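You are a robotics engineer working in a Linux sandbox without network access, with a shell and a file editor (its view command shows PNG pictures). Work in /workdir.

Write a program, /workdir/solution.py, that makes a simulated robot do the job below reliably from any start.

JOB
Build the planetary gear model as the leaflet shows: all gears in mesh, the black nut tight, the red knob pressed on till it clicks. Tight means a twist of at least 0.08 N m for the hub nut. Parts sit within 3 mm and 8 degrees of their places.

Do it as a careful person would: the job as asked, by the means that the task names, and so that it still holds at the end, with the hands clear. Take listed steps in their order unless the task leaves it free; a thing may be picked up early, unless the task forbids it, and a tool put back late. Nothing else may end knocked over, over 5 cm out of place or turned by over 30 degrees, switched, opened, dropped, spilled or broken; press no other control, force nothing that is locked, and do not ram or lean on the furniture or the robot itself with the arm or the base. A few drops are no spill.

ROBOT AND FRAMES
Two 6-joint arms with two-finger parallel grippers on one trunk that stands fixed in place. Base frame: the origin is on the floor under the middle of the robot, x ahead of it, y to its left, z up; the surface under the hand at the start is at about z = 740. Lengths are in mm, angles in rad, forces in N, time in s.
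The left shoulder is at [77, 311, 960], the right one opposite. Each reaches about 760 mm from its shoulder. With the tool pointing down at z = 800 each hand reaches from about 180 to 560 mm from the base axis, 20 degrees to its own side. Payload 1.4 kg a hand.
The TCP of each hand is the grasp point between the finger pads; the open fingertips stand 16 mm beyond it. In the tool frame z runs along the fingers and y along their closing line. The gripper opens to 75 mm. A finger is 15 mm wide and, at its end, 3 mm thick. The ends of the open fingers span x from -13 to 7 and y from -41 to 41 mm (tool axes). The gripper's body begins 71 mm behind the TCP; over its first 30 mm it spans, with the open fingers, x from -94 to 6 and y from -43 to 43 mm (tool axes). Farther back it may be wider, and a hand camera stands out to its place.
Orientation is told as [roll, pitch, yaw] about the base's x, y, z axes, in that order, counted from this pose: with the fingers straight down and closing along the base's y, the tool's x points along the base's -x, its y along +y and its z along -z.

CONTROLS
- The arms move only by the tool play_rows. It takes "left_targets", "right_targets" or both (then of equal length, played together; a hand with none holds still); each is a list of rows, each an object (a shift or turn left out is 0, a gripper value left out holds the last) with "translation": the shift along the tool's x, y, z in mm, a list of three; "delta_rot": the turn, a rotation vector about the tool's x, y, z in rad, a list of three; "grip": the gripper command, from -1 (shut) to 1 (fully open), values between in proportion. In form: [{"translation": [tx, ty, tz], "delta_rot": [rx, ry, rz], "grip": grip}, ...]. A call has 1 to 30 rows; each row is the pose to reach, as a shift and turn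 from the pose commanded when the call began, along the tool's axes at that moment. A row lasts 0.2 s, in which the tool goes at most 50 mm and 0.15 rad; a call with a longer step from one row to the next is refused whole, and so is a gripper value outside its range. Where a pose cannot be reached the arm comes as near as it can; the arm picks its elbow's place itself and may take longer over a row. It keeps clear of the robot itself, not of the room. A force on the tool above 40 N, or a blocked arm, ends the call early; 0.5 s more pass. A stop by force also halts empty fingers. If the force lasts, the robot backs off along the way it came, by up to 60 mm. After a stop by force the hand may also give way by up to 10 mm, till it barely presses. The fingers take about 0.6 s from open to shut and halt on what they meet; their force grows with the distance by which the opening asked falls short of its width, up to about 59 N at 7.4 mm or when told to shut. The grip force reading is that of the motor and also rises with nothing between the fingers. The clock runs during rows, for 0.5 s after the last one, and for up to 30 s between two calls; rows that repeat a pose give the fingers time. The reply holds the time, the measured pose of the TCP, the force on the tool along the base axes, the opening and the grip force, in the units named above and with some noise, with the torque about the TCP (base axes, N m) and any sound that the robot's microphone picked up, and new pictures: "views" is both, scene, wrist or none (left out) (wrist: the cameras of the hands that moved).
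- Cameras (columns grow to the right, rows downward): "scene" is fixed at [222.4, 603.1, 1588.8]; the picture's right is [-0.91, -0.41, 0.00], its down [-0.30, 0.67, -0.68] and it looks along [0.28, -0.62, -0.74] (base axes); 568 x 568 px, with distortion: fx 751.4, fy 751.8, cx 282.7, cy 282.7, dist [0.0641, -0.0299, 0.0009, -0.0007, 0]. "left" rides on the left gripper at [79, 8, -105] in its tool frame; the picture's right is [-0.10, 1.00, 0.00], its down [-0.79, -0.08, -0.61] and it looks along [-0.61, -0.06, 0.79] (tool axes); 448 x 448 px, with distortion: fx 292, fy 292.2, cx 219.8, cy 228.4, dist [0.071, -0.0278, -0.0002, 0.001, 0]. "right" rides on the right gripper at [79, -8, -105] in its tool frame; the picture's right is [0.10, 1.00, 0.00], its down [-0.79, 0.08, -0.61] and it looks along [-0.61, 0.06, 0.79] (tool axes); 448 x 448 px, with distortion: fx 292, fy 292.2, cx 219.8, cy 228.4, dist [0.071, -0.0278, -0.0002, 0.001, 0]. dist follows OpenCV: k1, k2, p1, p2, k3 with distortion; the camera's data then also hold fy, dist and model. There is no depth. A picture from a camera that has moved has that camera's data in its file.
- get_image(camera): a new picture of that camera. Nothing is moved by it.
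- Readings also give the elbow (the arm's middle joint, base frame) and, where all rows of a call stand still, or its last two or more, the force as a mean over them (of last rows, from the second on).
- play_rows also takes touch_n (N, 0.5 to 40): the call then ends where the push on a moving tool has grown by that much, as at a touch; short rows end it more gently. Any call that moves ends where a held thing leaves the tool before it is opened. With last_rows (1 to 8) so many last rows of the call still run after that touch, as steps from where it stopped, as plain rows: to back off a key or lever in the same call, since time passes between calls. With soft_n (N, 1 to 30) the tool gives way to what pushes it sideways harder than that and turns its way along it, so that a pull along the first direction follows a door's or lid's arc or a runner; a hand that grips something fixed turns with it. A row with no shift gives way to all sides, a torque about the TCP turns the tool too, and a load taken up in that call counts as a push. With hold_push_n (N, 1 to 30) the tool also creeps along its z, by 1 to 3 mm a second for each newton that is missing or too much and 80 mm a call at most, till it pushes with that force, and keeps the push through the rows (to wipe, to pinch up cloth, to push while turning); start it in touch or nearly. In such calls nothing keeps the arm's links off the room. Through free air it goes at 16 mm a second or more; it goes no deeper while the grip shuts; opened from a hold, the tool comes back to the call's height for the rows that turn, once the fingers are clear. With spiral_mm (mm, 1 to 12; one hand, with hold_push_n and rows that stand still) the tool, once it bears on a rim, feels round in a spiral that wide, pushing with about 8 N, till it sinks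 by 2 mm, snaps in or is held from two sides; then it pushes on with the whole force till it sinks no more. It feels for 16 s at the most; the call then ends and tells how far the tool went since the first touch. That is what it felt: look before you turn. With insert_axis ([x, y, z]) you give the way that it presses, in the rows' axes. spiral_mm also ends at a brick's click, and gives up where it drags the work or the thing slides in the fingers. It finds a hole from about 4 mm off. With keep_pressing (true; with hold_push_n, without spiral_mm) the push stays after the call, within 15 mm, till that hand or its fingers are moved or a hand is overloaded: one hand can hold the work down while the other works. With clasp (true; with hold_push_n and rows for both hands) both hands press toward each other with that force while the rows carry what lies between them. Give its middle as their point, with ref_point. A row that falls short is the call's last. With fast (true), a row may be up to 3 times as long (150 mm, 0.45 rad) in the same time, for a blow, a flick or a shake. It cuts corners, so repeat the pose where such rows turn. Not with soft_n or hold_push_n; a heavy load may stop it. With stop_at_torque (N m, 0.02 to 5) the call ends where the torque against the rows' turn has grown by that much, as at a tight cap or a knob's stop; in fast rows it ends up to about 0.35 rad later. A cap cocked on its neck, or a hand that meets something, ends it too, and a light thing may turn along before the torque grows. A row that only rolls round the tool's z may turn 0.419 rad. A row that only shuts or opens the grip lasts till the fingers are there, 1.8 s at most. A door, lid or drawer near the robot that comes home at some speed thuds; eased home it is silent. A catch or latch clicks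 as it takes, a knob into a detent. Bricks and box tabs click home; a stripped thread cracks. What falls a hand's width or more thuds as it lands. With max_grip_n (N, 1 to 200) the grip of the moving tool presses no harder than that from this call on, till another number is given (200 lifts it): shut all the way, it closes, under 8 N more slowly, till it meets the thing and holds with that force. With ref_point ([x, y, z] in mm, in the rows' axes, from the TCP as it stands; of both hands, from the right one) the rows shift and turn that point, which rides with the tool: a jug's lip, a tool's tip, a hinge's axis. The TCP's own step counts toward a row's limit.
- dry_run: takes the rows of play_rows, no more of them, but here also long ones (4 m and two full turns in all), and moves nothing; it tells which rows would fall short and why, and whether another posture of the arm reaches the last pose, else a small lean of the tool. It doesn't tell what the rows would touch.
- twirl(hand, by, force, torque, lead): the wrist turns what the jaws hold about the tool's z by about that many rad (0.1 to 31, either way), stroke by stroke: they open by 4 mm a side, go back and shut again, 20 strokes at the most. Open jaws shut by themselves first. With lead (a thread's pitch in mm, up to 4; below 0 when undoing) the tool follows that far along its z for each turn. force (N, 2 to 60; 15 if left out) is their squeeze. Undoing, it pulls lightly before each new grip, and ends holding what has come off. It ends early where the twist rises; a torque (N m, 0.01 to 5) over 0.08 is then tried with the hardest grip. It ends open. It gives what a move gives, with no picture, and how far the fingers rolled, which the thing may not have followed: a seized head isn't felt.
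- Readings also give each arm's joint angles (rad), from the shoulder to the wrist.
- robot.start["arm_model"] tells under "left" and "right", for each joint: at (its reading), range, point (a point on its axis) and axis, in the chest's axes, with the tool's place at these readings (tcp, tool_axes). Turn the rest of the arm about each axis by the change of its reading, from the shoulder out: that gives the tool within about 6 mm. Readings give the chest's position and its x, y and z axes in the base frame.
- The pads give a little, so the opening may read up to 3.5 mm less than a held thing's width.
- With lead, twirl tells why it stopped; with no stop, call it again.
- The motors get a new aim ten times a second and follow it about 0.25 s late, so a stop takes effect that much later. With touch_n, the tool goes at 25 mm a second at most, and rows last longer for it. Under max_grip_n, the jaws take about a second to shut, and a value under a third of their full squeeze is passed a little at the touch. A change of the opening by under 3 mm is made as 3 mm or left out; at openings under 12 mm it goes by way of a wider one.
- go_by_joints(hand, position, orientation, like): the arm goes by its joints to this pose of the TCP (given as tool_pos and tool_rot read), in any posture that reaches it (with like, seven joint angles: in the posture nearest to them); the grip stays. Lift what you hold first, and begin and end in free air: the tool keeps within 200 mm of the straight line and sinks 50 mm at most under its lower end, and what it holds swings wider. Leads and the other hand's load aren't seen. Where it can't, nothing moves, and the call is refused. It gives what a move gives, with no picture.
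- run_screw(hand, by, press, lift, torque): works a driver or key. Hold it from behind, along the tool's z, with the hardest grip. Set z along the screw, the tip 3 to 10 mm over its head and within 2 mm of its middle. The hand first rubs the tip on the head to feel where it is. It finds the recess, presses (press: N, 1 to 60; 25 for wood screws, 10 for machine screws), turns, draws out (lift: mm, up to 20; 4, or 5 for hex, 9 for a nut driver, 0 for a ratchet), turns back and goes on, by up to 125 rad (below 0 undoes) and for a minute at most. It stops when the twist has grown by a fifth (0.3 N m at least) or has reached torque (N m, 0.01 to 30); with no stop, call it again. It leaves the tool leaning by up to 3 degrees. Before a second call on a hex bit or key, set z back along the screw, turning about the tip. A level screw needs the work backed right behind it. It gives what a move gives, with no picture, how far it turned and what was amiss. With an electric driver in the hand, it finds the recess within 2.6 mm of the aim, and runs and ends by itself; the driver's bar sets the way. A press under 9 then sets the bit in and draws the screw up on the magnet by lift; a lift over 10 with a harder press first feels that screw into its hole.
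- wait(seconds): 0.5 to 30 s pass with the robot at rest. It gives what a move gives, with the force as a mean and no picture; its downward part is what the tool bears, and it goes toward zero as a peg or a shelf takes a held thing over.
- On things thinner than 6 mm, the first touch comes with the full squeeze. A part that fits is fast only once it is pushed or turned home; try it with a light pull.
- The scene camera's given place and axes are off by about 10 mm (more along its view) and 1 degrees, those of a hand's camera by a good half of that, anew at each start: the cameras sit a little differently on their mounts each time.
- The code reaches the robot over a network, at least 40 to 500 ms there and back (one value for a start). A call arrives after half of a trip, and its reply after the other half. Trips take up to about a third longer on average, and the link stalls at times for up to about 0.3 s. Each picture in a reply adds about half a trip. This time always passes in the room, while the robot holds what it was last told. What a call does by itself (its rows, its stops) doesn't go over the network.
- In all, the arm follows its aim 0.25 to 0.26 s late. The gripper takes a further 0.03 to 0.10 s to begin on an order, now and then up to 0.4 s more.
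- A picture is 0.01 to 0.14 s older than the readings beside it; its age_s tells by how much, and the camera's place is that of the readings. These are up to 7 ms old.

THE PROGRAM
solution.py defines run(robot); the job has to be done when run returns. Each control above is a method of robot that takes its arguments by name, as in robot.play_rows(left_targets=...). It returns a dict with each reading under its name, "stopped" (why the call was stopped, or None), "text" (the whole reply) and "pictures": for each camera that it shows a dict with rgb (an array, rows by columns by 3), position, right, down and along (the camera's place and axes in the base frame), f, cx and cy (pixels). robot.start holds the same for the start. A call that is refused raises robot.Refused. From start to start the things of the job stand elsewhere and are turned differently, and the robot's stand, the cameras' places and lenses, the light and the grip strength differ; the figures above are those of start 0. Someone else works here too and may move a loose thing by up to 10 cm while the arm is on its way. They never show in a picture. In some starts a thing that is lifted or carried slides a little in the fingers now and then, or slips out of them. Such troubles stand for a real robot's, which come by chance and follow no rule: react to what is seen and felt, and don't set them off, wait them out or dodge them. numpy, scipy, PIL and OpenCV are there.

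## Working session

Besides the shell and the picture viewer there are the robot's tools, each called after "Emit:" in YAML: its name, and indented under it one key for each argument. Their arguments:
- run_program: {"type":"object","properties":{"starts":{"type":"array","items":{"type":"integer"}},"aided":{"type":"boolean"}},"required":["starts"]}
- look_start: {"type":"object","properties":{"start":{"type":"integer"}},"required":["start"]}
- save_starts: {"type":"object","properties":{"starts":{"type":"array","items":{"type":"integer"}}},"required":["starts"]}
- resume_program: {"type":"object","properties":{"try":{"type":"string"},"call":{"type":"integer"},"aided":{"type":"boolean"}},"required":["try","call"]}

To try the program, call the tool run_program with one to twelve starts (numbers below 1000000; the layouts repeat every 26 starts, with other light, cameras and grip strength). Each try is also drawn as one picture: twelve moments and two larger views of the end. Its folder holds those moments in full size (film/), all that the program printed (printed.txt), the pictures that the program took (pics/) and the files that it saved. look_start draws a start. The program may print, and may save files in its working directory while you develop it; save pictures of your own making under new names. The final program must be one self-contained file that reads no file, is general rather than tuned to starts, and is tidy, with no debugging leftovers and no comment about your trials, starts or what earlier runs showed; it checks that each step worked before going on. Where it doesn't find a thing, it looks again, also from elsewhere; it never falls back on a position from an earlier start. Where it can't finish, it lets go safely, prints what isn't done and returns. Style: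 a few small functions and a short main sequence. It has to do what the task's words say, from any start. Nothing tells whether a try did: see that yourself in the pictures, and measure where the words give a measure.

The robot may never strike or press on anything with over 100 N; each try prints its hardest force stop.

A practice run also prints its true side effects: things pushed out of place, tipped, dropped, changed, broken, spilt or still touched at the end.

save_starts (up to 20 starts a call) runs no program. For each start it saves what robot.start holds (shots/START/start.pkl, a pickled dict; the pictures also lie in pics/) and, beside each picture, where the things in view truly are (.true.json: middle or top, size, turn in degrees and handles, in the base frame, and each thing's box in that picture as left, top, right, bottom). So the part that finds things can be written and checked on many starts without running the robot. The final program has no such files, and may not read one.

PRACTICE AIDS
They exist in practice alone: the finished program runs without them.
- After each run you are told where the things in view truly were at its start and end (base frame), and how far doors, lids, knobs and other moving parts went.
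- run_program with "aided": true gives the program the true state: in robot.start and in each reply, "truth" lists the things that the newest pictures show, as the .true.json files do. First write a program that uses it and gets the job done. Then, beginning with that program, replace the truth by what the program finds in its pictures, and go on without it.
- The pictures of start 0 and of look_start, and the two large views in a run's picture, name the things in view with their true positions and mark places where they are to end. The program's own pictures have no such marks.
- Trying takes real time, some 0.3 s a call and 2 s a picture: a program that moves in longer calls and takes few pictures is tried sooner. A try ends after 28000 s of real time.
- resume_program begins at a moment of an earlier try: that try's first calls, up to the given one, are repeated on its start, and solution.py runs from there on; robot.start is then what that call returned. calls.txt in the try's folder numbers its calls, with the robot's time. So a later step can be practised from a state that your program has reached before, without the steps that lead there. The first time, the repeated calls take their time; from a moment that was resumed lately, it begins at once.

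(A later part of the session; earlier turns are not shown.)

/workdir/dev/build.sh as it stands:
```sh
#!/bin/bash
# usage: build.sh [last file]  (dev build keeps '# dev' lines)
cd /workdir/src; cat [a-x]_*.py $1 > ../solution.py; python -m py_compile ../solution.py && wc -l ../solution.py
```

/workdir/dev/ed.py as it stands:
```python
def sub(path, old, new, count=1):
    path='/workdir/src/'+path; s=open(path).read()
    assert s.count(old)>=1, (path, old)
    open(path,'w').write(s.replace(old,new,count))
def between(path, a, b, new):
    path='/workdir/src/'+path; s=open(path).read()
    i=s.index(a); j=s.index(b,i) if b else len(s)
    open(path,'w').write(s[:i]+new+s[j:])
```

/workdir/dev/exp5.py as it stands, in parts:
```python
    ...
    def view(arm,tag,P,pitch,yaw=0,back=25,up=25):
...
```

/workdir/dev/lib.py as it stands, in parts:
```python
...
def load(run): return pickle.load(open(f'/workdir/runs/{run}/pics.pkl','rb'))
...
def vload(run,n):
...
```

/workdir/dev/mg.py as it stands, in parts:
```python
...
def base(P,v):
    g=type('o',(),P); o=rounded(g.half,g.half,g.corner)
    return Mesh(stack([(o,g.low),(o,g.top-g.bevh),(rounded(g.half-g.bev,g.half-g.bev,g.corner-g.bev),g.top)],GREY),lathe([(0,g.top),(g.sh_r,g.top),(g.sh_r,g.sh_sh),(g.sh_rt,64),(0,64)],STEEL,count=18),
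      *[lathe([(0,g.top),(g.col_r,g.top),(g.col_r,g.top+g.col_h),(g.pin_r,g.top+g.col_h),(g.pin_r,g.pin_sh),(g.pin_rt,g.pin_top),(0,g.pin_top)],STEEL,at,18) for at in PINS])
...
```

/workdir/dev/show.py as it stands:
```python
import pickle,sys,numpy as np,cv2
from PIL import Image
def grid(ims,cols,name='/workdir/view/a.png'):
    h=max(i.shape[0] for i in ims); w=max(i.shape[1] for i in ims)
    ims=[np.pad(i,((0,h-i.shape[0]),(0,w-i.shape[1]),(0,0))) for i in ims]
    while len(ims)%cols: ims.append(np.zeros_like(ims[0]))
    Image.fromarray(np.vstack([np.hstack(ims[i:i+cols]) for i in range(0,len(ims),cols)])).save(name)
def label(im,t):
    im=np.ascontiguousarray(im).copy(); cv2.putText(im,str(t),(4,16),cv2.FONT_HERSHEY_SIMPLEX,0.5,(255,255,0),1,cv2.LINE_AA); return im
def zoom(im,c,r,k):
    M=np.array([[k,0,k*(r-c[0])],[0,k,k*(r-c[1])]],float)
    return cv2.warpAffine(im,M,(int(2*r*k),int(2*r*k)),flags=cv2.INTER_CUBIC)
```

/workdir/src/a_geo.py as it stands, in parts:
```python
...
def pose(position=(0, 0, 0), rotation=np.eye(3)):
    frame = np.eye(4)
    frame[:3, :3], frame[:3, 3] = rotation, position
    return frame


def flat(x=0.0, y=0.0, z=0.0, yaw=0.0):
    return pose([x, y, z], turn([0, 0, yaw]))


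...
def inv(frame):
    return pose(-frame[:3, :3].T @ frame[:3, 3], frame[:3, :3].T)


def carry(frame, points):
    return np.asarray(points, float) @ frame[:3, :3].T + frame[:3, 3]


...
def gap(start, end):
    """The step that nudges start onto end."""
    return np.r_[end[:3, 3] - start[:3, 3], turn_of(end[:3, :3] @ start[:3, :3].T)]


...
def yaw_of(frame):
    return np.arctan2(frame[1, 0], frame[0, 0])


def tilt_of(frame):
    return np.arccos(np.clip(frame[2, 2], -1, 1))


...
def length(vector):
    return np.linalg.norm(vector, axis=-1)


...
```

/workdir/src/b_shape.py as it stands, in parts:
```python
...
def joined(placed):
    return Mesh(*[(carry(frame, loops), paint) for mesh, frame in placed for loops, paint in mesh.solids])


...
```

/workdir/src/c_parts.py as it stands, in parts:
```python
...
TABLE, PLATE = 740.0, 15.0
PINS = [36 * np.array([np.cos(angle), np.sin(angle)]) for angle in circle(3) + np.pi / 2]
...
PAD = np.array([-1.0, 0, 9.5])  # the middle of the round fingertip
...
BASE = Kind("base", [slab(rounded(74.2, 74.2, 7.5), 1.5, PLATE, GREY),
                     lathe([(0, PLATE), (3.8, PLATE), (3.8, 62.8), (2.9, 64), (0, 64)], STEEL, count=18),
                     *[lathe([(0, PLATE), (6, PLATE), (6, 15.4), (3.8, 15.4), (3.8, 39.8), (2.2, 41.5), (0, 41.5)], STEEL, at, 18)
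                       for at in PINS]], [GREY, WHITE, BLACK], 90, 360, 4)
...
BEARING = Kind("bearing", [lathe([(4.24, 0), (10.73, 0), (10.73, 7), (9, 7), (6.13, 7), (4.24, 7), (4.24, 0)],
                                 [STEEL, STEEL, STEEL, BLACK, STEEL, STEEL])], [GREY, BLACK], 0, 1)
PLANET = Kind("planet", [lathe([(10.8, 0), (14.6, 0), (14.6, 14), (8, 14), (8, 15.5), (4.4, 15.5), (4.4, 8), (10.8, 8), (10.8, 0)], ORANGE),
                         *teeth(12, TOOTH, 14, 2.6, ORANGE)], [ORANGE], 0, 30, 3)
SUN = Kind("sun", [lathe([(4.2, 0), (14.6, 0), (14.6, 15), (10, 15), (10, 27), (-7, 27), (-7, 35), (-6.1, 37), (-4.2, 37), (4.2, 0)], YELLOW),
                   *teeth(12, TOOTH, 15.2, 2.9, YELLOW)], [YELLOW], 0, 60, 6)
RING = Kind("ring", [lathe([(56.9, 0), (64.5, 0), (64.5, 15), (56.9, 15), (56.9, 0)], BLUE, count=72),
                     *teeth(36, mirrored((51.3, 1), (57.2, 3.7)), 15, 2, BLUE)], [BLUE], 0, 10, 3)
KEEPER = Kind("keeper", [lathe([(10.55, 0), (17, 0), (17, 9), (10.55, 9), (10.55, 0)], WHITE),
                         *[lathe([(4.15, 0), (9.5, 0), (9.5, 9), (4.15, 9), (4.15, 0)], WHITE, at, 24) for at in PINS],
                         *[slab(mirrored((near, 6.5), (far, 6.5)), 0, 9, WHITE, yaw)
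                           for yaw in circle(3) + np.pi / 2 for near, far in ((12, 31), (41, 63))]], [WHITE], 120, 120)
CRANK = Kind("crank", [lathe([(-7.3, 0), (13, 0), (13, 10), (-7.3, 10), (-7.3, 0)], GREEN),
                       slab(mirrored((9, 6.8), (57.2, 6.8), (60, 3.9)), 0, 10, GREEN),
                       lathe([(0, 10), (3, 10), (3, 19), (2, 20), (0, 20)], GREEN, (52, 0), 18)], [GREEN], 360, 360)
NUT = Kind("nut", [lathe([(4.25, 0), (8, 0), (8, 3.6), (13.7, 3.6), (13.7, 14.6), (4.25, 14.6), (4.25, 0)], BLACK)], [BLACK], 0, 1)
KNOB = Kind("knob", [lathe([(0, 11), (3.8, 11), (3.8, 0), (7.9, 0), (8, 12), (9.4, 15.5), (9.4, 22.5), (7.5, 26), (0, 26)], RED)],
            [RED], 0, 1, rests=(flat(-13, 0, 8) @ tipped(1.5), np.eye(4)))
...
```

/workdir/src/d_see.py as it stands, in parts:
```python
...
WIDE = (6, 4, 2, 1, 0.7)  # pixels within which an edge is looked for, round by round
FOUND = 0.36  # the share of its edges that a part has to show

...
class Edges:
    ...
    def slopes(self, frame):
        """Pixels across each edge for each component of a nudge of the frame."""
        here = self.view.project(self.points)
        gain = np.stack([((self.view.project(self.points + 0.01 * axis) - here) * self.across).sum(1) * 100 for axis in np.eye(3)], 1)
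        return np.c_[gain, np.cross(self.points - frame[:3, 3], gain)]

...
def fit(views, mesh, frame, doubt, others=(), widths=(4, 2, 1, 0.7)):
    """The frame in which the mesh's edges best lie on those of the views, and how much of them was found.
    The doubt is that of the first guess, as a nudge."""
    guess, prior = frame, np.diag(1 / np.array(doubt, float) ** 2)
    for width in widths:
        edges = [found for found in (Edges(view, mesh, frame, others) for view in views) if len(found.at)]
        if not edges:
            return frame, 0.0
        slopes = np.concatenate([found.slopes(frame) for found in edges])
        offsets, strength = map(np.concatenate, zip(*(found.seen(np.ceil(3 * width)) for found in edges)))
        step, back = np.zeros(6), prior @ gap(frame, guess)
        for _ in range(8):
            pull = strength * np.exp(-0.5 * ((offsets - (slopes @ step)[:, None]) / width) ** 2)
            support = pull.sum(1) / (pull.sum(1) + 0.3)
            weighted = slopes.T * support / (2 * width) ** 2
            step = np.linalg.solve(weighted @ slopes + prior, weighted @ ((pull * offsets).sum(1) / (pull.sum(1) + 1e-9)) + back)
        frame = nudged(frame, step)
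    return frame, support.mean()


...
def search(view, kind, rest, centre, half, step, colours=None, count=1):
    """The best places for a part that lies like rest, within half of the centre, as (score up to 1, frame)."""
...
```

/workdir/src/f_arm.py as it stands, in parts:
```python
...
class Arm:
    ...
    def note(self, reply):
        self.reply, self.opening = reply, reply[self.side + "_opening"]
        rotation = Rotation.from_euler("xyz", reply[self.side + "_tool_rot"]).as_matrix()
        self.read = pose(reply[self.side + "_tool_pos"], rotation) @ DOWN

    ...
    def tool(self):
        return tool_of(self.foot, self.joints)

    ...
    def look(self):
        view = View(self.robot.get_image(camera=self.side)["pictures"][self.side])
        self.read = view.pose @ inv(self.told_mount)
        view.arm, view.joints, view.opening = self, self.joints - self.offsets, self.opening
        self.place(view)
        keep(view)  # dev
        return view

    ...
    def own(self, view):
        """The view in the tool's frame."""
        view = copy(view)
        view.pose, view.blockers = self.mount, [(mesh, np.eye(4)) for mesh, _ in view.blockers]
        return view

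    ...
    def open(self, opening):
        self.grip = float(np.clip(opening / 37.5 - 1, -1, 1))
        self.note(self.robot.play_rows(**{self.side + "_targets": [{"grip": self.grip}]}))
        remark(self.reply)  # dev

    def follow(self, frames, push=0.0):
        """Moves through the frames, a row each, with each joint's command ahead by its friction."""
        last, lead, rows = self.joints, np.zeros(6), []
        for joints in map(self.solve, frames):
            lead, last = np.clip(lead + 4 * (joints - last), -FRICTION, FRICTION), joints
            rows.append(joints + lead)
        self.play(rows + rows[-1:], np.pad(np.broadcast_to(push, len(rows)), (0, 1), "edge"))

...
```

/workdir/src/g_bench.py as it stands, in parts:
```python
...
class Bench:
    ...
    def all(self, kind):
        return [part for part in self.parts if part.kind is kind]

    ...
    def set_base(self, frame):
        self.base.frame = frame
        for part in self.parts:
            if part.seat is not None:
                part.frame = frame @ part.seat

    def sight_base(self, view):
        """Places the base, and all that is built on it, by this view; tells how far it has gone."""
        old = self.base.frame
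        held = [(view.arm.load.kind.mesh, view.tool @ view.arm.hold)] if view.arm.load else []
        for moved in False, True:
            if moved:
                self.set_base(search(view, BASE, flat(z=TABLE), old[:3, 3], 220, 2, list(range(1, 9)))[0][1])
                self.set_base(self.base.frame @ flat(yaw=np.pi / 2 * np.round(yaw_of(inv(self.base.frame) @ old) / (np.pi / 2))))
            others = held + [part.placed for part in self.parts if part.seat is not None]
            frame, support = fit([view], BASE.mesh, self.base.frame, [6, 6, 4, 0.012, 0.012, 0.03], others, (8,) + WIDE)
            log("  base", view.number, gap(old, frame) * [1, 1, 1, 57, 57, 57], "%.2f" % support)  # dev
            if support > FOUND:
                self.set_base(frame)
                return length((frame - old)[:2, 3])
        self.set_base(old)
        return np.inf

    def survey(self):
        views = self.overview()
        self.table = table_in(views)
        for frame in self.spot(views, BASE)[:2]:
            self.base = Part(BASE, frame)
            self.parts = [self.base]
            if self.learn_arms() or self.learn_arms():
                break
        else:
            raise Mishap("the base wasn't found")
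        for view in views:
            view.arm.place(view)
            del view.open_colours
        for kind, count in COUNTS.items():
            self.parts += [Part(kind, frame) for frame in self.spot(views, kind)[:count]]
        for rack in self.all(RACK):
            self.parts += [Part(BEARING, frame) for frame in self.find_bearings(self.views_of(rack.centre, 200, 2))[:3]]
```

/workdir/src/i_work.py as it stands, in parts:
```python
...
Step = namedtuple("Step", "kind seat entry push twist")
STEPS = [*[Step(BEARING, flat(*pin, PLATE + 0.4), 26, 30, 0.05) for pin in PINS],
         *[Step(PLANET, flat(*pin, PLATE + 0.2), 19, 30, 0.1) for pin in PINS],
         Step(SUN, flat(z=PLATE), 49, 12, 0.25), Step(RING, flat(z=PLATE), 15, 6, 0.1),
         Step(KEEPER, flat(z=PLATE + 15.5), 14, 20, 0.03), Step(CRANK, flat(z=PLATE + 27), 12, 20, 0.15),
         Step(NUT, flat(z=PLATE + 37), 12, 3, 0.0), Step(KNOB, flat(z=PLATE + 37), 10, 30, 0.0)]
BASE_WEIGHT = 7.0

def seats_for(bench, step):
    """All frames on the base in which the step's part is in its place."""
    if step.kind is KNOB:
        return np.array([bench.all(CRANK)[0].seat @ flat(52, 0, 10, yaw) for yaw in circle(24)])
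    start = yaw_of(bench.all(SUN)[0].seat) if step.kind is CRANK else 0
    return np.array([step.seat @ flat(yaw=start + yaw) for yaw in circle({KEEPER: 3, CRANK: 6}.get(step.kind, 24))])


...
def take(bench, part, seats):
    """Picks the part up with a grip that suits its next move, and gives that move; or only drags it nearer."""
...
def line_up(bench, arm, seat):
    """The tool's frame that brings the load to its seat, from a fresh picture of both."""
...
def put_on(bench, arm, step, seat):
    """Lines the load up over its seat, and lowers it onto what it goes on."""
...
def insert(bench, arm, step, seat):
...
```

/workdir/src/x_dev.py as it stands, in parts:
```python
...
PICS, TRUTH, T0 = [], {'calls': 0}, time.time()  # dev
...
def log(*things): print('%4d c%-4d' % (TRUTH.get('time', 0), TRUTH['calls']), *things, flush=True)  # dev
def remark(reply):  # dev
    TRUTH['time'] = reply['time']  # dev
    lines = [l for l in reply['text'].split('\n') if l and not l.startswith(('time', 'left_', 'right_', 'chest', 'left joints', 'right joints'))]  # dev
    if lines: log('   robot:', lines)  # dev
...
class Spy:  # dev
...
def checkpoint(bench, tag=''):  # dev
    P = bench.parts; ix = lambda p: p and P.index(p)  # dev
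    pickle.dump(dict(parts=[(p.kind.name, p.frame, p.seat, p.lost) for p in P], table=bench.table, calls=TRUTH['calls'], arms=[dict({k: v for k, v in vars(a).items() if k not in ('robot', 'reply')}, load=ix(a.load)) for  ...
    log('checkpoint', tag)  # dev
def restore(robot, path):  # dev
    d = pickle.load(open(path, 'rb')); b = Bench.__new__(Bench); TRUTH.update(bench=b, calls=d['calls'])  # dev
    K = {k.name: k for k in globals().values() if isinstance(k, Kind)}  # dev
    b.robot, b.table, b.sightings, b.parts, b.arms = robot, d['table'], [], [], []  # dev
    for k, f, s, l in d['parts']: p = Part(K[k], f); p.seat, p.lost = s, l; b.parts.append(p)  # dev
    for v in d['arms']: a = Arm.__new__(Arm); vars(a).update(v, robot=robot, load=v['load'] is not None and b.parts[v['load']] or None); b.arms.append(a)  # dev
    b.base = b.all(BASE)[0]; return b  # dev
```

```bash
cd /workdir && python - <<'EOF'
import sys; sys.path.insert(0,'dev')
from ed import *
sub('d_see.py','''            weighted = slopes.T * support / (2 * width) ** 2
''','''            weighted = slopes.T * support / (2 * width) ** 2 * min(1, INDEPENDENT / len(support))
''')
sub('d_see.py','FOUND = 0.36','INDEPENDENT = 80  # edge points err together, so a fit counts no more of them than this\nFOUND = 0.36')
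EOF
cat > dev/tf.py <<'EOF'
import sys; sys.path.insert(0,'dev')
from lib import *
import lib
NM={'bearing':'ball bearing','planet':'planet gear','sun':'sun gear','ring':'ring gear'}
cases=[]
for run in sys.argv[1:]:
    for f in sorted(glob.glob(f'runs/{run}/v*.pkl')):
        n=int(f[-7:-4]); d=pickle.load(open(f,'rb'))
        if d['load'] and d['load'][0] in NM and length((d['tool']@d['load'][1]-d['parts'][0][1])[:2,3])<50 and (d['load'][0]=='ring' or n%2): cases.append((run,n))
views=[vload(*c) for c in cases]
for ind,tilt,sz in (1e9,.012,4),(1e9,.0005,4),(80,.002,2),(200,.002,2):
    lib.INDEPENDENT=ind; out={}
    for c,v in zip(cases,views):
        b=v.parts[0].frame; b=flat(*b[:2,3],TABLE,yaw_of(b)); k=v.load.kind; hold=v.d['load'][1]
        mesh=joined([(k.mesh,inv(pose(PAD))@hold)]); own=copy(v); own.pose=v.d['mount']; own.blockers=[(m,np.eye(4)) for m,_ in v.blockers]
        f,s=fit([own],mesh,pose(PAD),[2,.6,1.2,.012,.03,.05],widths=WIDE); lf=v.tool@f@inv(pose(PAD))@hold
        others=[(p.kind.mesh,b@st) for p,st in zip(v.parts,v.d['seats']) if st is not None]+[(k.mesh,lf)]
        bf,sb=fit([v],BASE.mesh,b,[6,6,sz,tilt,tilt,.03],others,(8,)+WIDE)
        T=v.d['truth']; tb=[t for t in T if t['name']=='gear base']; tl=[t for t in T if t['name']==NM[k.name]]
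        if not tb or not tl: continue
        me=carry(lf,k.middle); tl=min(tl,key=lambda t:length(me-t['centre']))
        e=(me-carry(bf,BASE.middle))-(np.array(tl['centre'])-tb[0]['centre'])
        out.setdefault((c[0][-7:],k.name),[]).append(np.r_[e,np.degrees(tilt_of(bf)),sb,s])
    print(ind,tilt,sz)
    for key,e in out.items():
        e=np.array(e); print('  ',key,len(e),'mean',e[:,:3].mean(0),'sd',e[:,:3].std(0),'max xy %.1f tilt %.1f minsup %.2f %.2f'%(length(e[:,:2]).max(),e[:,3].max(),e[:,4].min(),e[:,5].min()))
EOF
time python dev/tf.py 017_start3 017_start15 017_start4
```

```text
1000000000.0 0.012 4
   ('_start3', 'bearing') 9 mean [-0.4   0.65 -0.57] sd [0.79 0.65 0.66] max xy 2.3 tilt 0.7 minsup 0.57 0.37
   ('_start3', 'planet') 8 mean [-0.76  0.16  0.55] sd [0.65 0.49 0.46] max xy 1.7 tilt 0.7 minsup 0.52 0.29
   ('_start3', 'sun') 4 mean [-0.45  1.04  0.58] sd [0.08 0.29 0.46] max xy 1.3 tilt 0.4 minsup 0.63 0.46
   ('_start3', 'ring') 15 mean [-0.39 -0.8   0.14] sd [0.53 0.6  1.06] max xy 2.3 tilt 3.9 minsup 0.37 0.47
   ('start15', 'bearing') 6 mean [ 0.2   0.4  -0.79] sd [0.48 0.29 0.67] max xy 1.2 tilt 3.3 minsup 0.56 0.32
   ('_start4', 'bearing') 4 mean [-0.05  0.64 -0.53] sd [0.35 0.31 0.92] max xy 1.1 tilt 1.1 minsup 0.54 0.20
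1000000000.0 0.0005 4
   ('_start3', 'bearing') 9 mean [-0.41  0.66 -0.29] sd [0.78 0.58 0.44] max xy 2.3 tilt 0.0 minsup 0.56 0.37
   ('_start3', 'planet') 8 mean [-0.76  0.16  0.71] sd [0.65 0.46 0.39] max xy 1.7 tilt 0.0 minsup 0.52 0.29
   ('_start3', 'sun') 4 mean [-0.4   0.94  0.62] sd [0.12 0.3  0.43] max xy 1.3 tilt 0.0 minsup 0.61 0.46
   ('_start3', 'ring') 15 mean [-0.37 -0.76  0.34] sd [0.49 0.45 0.4 ] max xy 2.2 tilt 0.0 minsup 0.32 0.47
   ('start15', 'bearing') 6 mean [ 0.21  0.48 -0.45] sd [0.51 0.31 0.54] max xy 1.2 tilt 0.0 minsup 0.52 0.32
   ('_start4', 'bearing') 4 mean [-0.05  0.67  0.13] sd [0.43 0.26 0.67] max xy 1.2 tilt 0.0 minsup 0.47 0.20
80 0.002 2
   ('_start3', 'bearing') 9 mean [-0.39  0.63 -0.36] sd [0.8  0.56 0.43] max xy 2.3 tilt 0.0 minsup 0.56 0.36
   ('_start3', 'planet') 8 mean [-0.78  0.21  0.66] sd [0.63 0.46 0.38] max xy 1.7 tilt 0.0 minsup 0.52 0.29
   ('_start3', 'sun') 4 mean [-0.42  0.93  0.64] sd [0.14 0.3  0.49] max xy 1.3 tilt 0.0 minsup 0.61 0.46
   ('_start3', 'ring') 15 mean [-0.47 -1.06  0.15] sd [0.99 1.56 1.01] max xy 7.8 tilt 0.0 minsup 0.32 0.16
   ('start15', 'bearing') 6 mean [ 0.25  0.41 -0.59] sd [0.51 0.34 0.52] max xy 1.2 tilt 0.0 minsup 0.52 0.33
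   ('_start4', 'bearing') 4 mean [0.04 0.84 0.08] sd [0.6  0.31 0.84] max xy 1.4 tilt 0.0 minsup 0.47 0.20
200 0.002 2
   ('_start3', 'bearing') 9 mean [-0.41  0.66 -0.32] sd [0.79 0.58 0.44] max xy 2.3 tilt 0.1 minsup 0.56 0.37
   ('_start3', 'planet') 8 mean [-0.77  0.19  0.67] sd [0.63 0.45 0.36] max xy 1.7 tilt 0.1 minsup 0.52 0.29
   ('_start3', 'sun') 4 mean [-0.42  0.94  0.63] sd [0.13 0.29 0.48] max xy 1.3 tilt 0.1 minsup 0.62 0.46
   ('_start3', 'ring') 15 mean [-0.27 -0.69  0.09] sd [0.42 0.49 0.73] max xy 2.2 tilt 0.1 minsup 0.38 0.36
   ('start15', 'bearing') 6 mean [ 0.21  0.46 -0.5 ] sd [0.51 0.32 0.53] max xy 1.2 tilt 0.1 minsup 0.52 0.32
   ('_start4', 'bearing') 4 mean [-0.05  0.67  0.09] sd [0.46 0.26 0.71] max xy 1.2 tilt 0.1 minsup 0.48 0.20
real	0m41.619s
user	0m41.325s
sys	0m0.208s
```

```bash
cd /workdir && python - <<'EOF'
import sys; sys.path.insert(0,'dev')
from ed import *
sub('d_see.py',' * min(1, INDEPENDENT / len(support))','')
sub('d_see.py','INDEPENDENT = 80  # edge points err together, so a fit counts no more of them than this\n','')
between('g_bench.py','    def sight_base','    def survey','''    def sight_base(self, view):
        """Places the base, and all that is built on it, by this view; tells how far it has gone."""
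        old, found = self.base.frame, []
        held = [(view.arm.load.kind.mesh, view.tool @ view.arm.hold)] if view.arm.load else []
        for moved in False, True:
            guess = flat(*old[:2, 3], TABLE, yaw_of(old))
            if moved:
                guess = search(view, BASE, flat(z=TABLE), old[:3, 3], 220, 2, list(range(1, 9)))[0][1]
                guess = guess @ flat(yaw=np.pi / 2 * np.round(yaw_of(inv(guess) @ old) / (np.pi / 2)))
            others = held + [(part.kind.mesh, guess @ part.seat) for part in self.parts if part.seat is not None]
            found.append(fit([view], BASE.mesh, guess, [6, 6, 4, 0.001, 0.001, 0.03], others, (8,) + WIDE))
            log("  base", view.number, gap(old, found[-1][0]) * [1, 1, 1, 57, 57, 57], "%.2f" % found[-1][1])  # dev
            if found[-1][1] > FOUND:
                break
        frame, support = max(found, key=lambda item: item[1])
        if support < FOUND - 0.08:
            return np.inf
        self.set_base(frame)
        return length((frame - old)[:2, 3])

''')
between('i_work.py','STEPS = [','BASE_WEIGHT','''STEPS = [*[Step(BEARING, flat(*pin, PLATE + 0.4), 26, 30, 0.05) for pin in PINS],
         *[Step(PLANET, flat(*pin, PLATE + 1.3), 18, 30, 0.1) for pin in PINS],
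         Step(SUN, flat(z=PLATE + 0.5), 48, 12, 0.25), Step(RING, flat(z=PLATE + 0.5), 15, 5, 0.1),
         Step(KEEPER, flat(z=PLATE + 16.7), 13, 20, 0.03), Step(CRANK, flat(z=PLATE + 27.6), 11, 20, 0.15),
         Step(NUT, flat(z=PLATE + 37.6), 11.4, 3, 0.0), Step(KNOB, flat(z=PLATE + 37.6), 10, 30, 0.0)]
''')
open('src/z_res.py','w').write('''def tell(bench, arm, tag):
    v = arm.look()
    log(tag, v.number, 'tool', arm.tool[:3, 3], np.degrees(arm.joints), 'open', arm.opening, [(t['name'][:9], t['centre'], t['foot_top_z'], t['tilt'], t['yaw']) for t in TRUTH['truth'] if t['name'] in ('hub nut', 'gear base', 'crank arm')])


def run(robot):
    bench = restore(Spy(robot), '/workdir/runs/017_start3/c0444.pkl')
    step, part = STEPS[10], bench.all(NUT)[0]
    move = take(bench, part, seats_for(bench, step))
    arm, seat = move.arm, inv(bench.base.frame) @ move.goal
    put_on(bench, arm, step, seat)
    goal = line_up(bench, arm, seat)
    log('nut', gap(bench.base.frame @ seat, arm.tool @ arm.hold))
    arm.follow([arm.tool] * 2)
    checkpoint(bench, 'nut on')
    tell(bench, arm, 'on')
    for by in 3, 6, 12, 20, 20, 20:
        reply = bench.robot.twirl(hand=arm.side, by=by, force=15, torque=0.15, lead=1.25)
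        arm.note(reply); remark(reply); arm.aim = arm.read
        tell(bench, arm, 'twirled')
''')
EOF
dev/build.sh z_res.py; ls runs/017_start3/c0444.pkl
```

```text
1369 ../solution.py
runs/017_start3/c0444.pkl
```

Emit:
resume_program:
  try: "017_start3"
  call: 444
  aided: true

```text
start 3: the program ran to its end; ended at 966 s after 33 calls; force stops 0; side effects: none; picture: runs/018_start3/film.png
truly, at the start (base frame, mm): gear base middle [327.0, 45.0, 772.0], turned 162.0 degrees; ball bearing middle [466.0, 299.0, 752.0], turned -85.0 degrees; planet gear middle [563.0, 365.0, 748.0], turned -8.0 degrees; ball bearing middle [460.0, 260.0, 755.0], turned -90.0 degrees; planet gear middle [632.0, 412.0, 748.0], turned 4.0 degrees; ball bearing middle [460.0, 208.0, 755.0], turned -90.0 degrees; planet gear middle [621.0, -34.0, 748.0], turned 80.0 degrees; sun gear middle [623.0, 125.0, 758.0], turned -141.0 degrees; ring gear middle [613.0, -176.0, 747.0], turned 17.0 degrees; three-armed keeper middle [551.0, 241.0, 744.0], turned 87.0 degrees; crank arm middle [534.0, 27.0, 750.0], turned 146.0 degrees; hub nut middle [400.0, -107.0, 747.0], turned 124.0 degrees; crank knob middle [370.0, -220.0, 749.0], turned -80.0 degrees
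truly, at the end (base frame, mm): gear base middle [327.0, 44.0, 772.0], turned 162.0 degrees; planet gear middle [362.0, 51.0, 763.0], turned -127.0 degrees; planet gear middle [304.0, 71.0, 763.0], turned -66.0 degrees; planet gear middle [316.0, 10.0, 763.0], turned 153.0 degrees; sun gear middle [326.0, 44.0, 773.0], turned 176.0 degrees; ring gear middle [325.0, 46.0, 761.0], turned 122.0 degrees; three-armed keeper middle [318.0, 53.0, 775.0], turned 42.0 degrees; crank arm middle [337.0, 22.0, 789.0], turned -64.0 degrees; hub nut middle [340.0, 78.0, 767.0], turned -125.0 degrees; crank knob middle [370.0, -220.0, 749.0], turned -80.0 degrees
, 44.0, 772.0], [740.0, 804.0], 0, 162.0), ('crank arm', [337.0, 22.0, 790.0], [776.0, 804.0], 6, -64.0), ('hub nut', [328.0, 46.0, 811.0], [804.0, 819.0], 0, 149.0)]
 954 c466     robot: ['fingers rolled: 1.745', 'strokes: 2', 'stopped: the grip shut on nothing']
 954 c467  twirled 6 tool [324.9  45.6 823.4] [ 46.8  42.9  -8.4 -35.1  -0.2 -84.2] open 0.0 [('gear base', [327.0, 44.0, 772.0], [740.0, 804.0], 0, 162.0), ('crank arm', [337.0, 22.0, 789.0], [775.0, 804.0], 7, -64.0), ('hub nut', [340.0, 78.0, 767.0], [754.0, 781.0], 90, -125.0)]
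 956 c468     robot: ['fingers rolled: 0.0', 'strokes: 0', 'stopped: the jaws are shut, and hold nothing']
 956 c469  twirled 7 tool [324.9  45.6 823.4] [ 46.8  42.9  -8.4 -35.1  -0.2 -84.2] open 0.0 [('gear base', [327.0, 44.0, 772.0], [740.0, 804.0], 0, 162.0), ('crank arm', [337.0, 22.0, 789.0], [775.0, 804.0], 7, -64.0), ('hub nut', [340.0, 78.0, 767.0], [754.0, 781.0], 90, -125.0)]
 959 c470     robot: ['fingers rolled: 0.0', 'strokes: 0', 'stopped: the jaws are shut, and hold nothing']
 959 c471  twirled 8 tool [324.9  45.6 823.4] [ 46.8  42.9  -8.4 -35.1  -0.2 -84.2] open 0.0 [('gear base', [327.0, 44.0, 772.0], [740.0, 804.0], 0, 162.0), ('crank arm', [337.0, 22.0, 789.0], [775.0, 804.0], 7, -64.0), ('hub nut', [340.0, 78.0, 767.0], [754.0, 781.0], 90, -125.0)]
 961 c472     robot: ['fingers rolled: 0.0', 'strokes: 0', 'stopped: the jaws are shut, and hold nothing']
 961 c473  twirled 9 tool [324.9  45.6 823.4] [ 46.8  42.9  -8.4 -35.1  -0.2 -84.2] open 0.0 [('gear base', [327.0, 44.0, 772.0], [740.0, 804.0], 0, 162.0), ('crank arm', [337.0, 22.0, 789.0], [775.0, 804.0], 7, -64.0), ('hub nut', [340.0, 78.0, 767.0], [754.0, 781.0], 90, -125.0)]
 963 c474     robot: ['fingers rolled: 0.0', 'strokes: 0', 'stopped: the jaws are shut, and hold nothing']
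 963 c475  twirled 10 tool [324.9  45.6 823.4] [ 46.8  42.9  -8.4 -35.1  -0.2 -84.2] open 0.0 [('gear base', [327.0, 44.0, 772.0], [740.0, 804.0], 0, 162.0), ('crank arm', [337.0, 22.0, 789.0], [775.0, 804.0], 7, -64.0), ('hub nut', [340.0, 78.0, 767.0], [754.0, 781.0], 90, -125.0)]
 965 c476     robot: ['fingers rolled: 0.0', 'strokes: 0', 'stopped: the jaws are shut, and hold nothing']
 965 c477  twirled 11 tool [324.9  45.6 823.4] [ 46.8  42.9  -8.4 -35.1  -0.2 -84.2] open 0.0 [('gear base', [327.0, 44.0, 772.0], [740.0, 804.0], 0, 162.0), ('crank arm', [337.0, 22.0, 789.0], [775.0, 804.0], 7, -64.0), ('hub nut', [340.0, 78.0, 767.0], [754.0, 781.0], 90, -125.0)]
```

```bash
cd /workdir && cut -c1-330 runs/018_start3/printed.txt | head -28; cat > /tmp/v.py <<'EOF'
import sys; sys.path.insert(0,'dev')
from lib import *
ims=[]
for n in range(0,7):
    v=vload('018_start3',n)
    ims.append(label(zoom(v.rgb,(224,190),80,2.2),n))
grid(ims,4)
EOF
python /tmp/v.py
```

```text
   0 c444  plan nut right final cost 0.34 tilt 0.00 rolls [0.0, 0.1]
 905 c449    notice nut ['0.90'] ['0.59']
 905 c449    noticed 0 nut [ 394.5 -119.6  752.5] [-0.3 -0.2  5. ] TRUE-me [ 5.5 12.6 -5.5] foot [740.0, 755.0] tilt 0 yaw 124.0
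 905 c449  plan nut right final cost 0.03 tilt 0.00 rolls [0.0, 0.1]
 908 c452    notice nut ['0.93'] ['0.58']
 908 c452    noticed 1 nut [ 393.8 -119.1  751.8] [-0.6  0.5 -0.7] TRUE-me [ 6.2 12.1 -4.8] foot [740.0, 755.0] tilt 0 yaw 124.0
 911 c453     land [-0.2 -0.9 -0.5] [-0.3  0.1 -0.2] [ 1.1 -2.6  1.8 -3.3  2.8  3.1] [ 3.7  0.4 -5.2  0.2  0.9  2.8]
 914 c454     sink [ 0.2 -0.7 -0.3] [-0.1  0.2  0. ]
 916 c455     shut 25.8 27.4
 922 c459    hold 2 [ 0.2 -0.4  1.1  0.   0.2  0.1] 0.51
 922 c459    base 2 [ 0.8  0.1  0.6 -0.  -0.   0.2] 0.61
 925 c460     land [-0.4 -0.8 -0.8] [-0.4  0.2  0.1] [-0.1 -7.   8.  -9.9  1.4 -1. ] [ 3.7  3.1 -8.4  4.1  0.3  3.2]
 925 c461    hold 3 [-0.1 -0.   0.1 -0.1  0.1  0. ] 0.46
 925 c461    base 3 [ 0.6  1.4 -0.3  0.  -0.  -0.1] 0.59
 929 c463    hold 4 [ 0.1 -0.1 -0.2  0.  -0.6 -0.1] 0.37
 929 c463    base 4 [ 0.2  0.  -1.   0.  -0.  -0. ] 0.58
 929 c463  nut [-0.2  0.8 16.1  0.  -0.  -0. ]
 931 c464  checkpoint nut on
 931 c465  on 5 tool [324.8  34.9 829.1] [ 51.9  50.5 -23.4 -27.6   0.2   3.6] open 25.8 [('gear base', [327.0, 44.0, 772.0], [740.0, 804.0], 0, 162.0), ('crank arm', [337.0, 22.0, 790.0], [776.0, 804.0], 6, -64.0), ('hub nut', [328.0, 46.0, 811.0], [804.0, 819.0], 0, 149.0)]
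 954 c466     robot: ['fingers rolled: 1.745', 'strokes: 2', 'stopped: the grip shut on nothing']
 954 c467  twirled 6 tool [324.9  45.6 823.4] [ 46.8  42.9  -8.4 -35.1  -0.2 -84.2] open 0.0 [('gear base', [327.0, 44.0, 772.0], [740.0, 804.0], 0, 162.0), ('crank arm', [337.0, 22.0, 789.0], [775.0, 804.0], 7, -64.0), ('hub nut', [340.0, 78.0, 767.0], [754.0, 781.0], 90, -125.0)]
 956 c468     robot: ['fingers rolled: 0.0', 'strokes: 0', 'stopped: the jaws are shut, and hold nothing']
 956 c469  twirled 7 tool [324.9  45.6 823.4] [ 46.8  42.9  -8.4 -35.1  -0.2 -84.2] open 0.0 [('gear base', [327.0, 44.0, 772.0], [740.0, 804.0], 0, 162.0), ('crank arm', [337.0, 22.0, 789.0], [775.0, 804.0], 7, -64.0), ('hub nut', [340.0, 78.0, 767.0], [754.0, 781.0], 90, -125.0)]
 959 c470     robot: ['fingers rolled: 0.0', 'strokes: 0', 'stopped: the jaws are shut, and hold nothing']
 959 c471  twirled 8 tool [324.9  45.6 823.4] [ 46.8  42.9  -8.4 -35.1  -0.2 -84.2] open 0.0 [('gear base', [327.0, 44.0, 772.0], [740.0, 804.0], 0, 162.0), ('crank arm', [337.0, 22.0, 789.0], [775.0, 804.0], 7, -64.0), ('hub nut', [340.0, 78.0, 767.0], [754.0, 781.0], 90, -125.0)]
 961 c472     robot: ['fingers rolled: 0.0', 'strokes: 0', 'stopped: the jaws are shut, and hold nothing']
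 961 c473  twirled 9 tool [324.9  45.6 823.4] [ 46.8  42.9  -8.4 -35.1  -0.2 -84.2] open 0.0 [('gear base', [327.0, 44.0, 772.0], [740.0, 804.0], 0, 162.0), ('crank arm', [337.0, 22.0, 789.0], [775.0, 804.0], 7, -64.0), ('hub nut', [340.0, 78.0, 767.0], [754.0, 781.0], 90, -125.0)]
 963 c474     robot: ['fingers rolled: 0.0', 'strokes: 0', 'stopped: the jaws are shut, and hold nothing']
```

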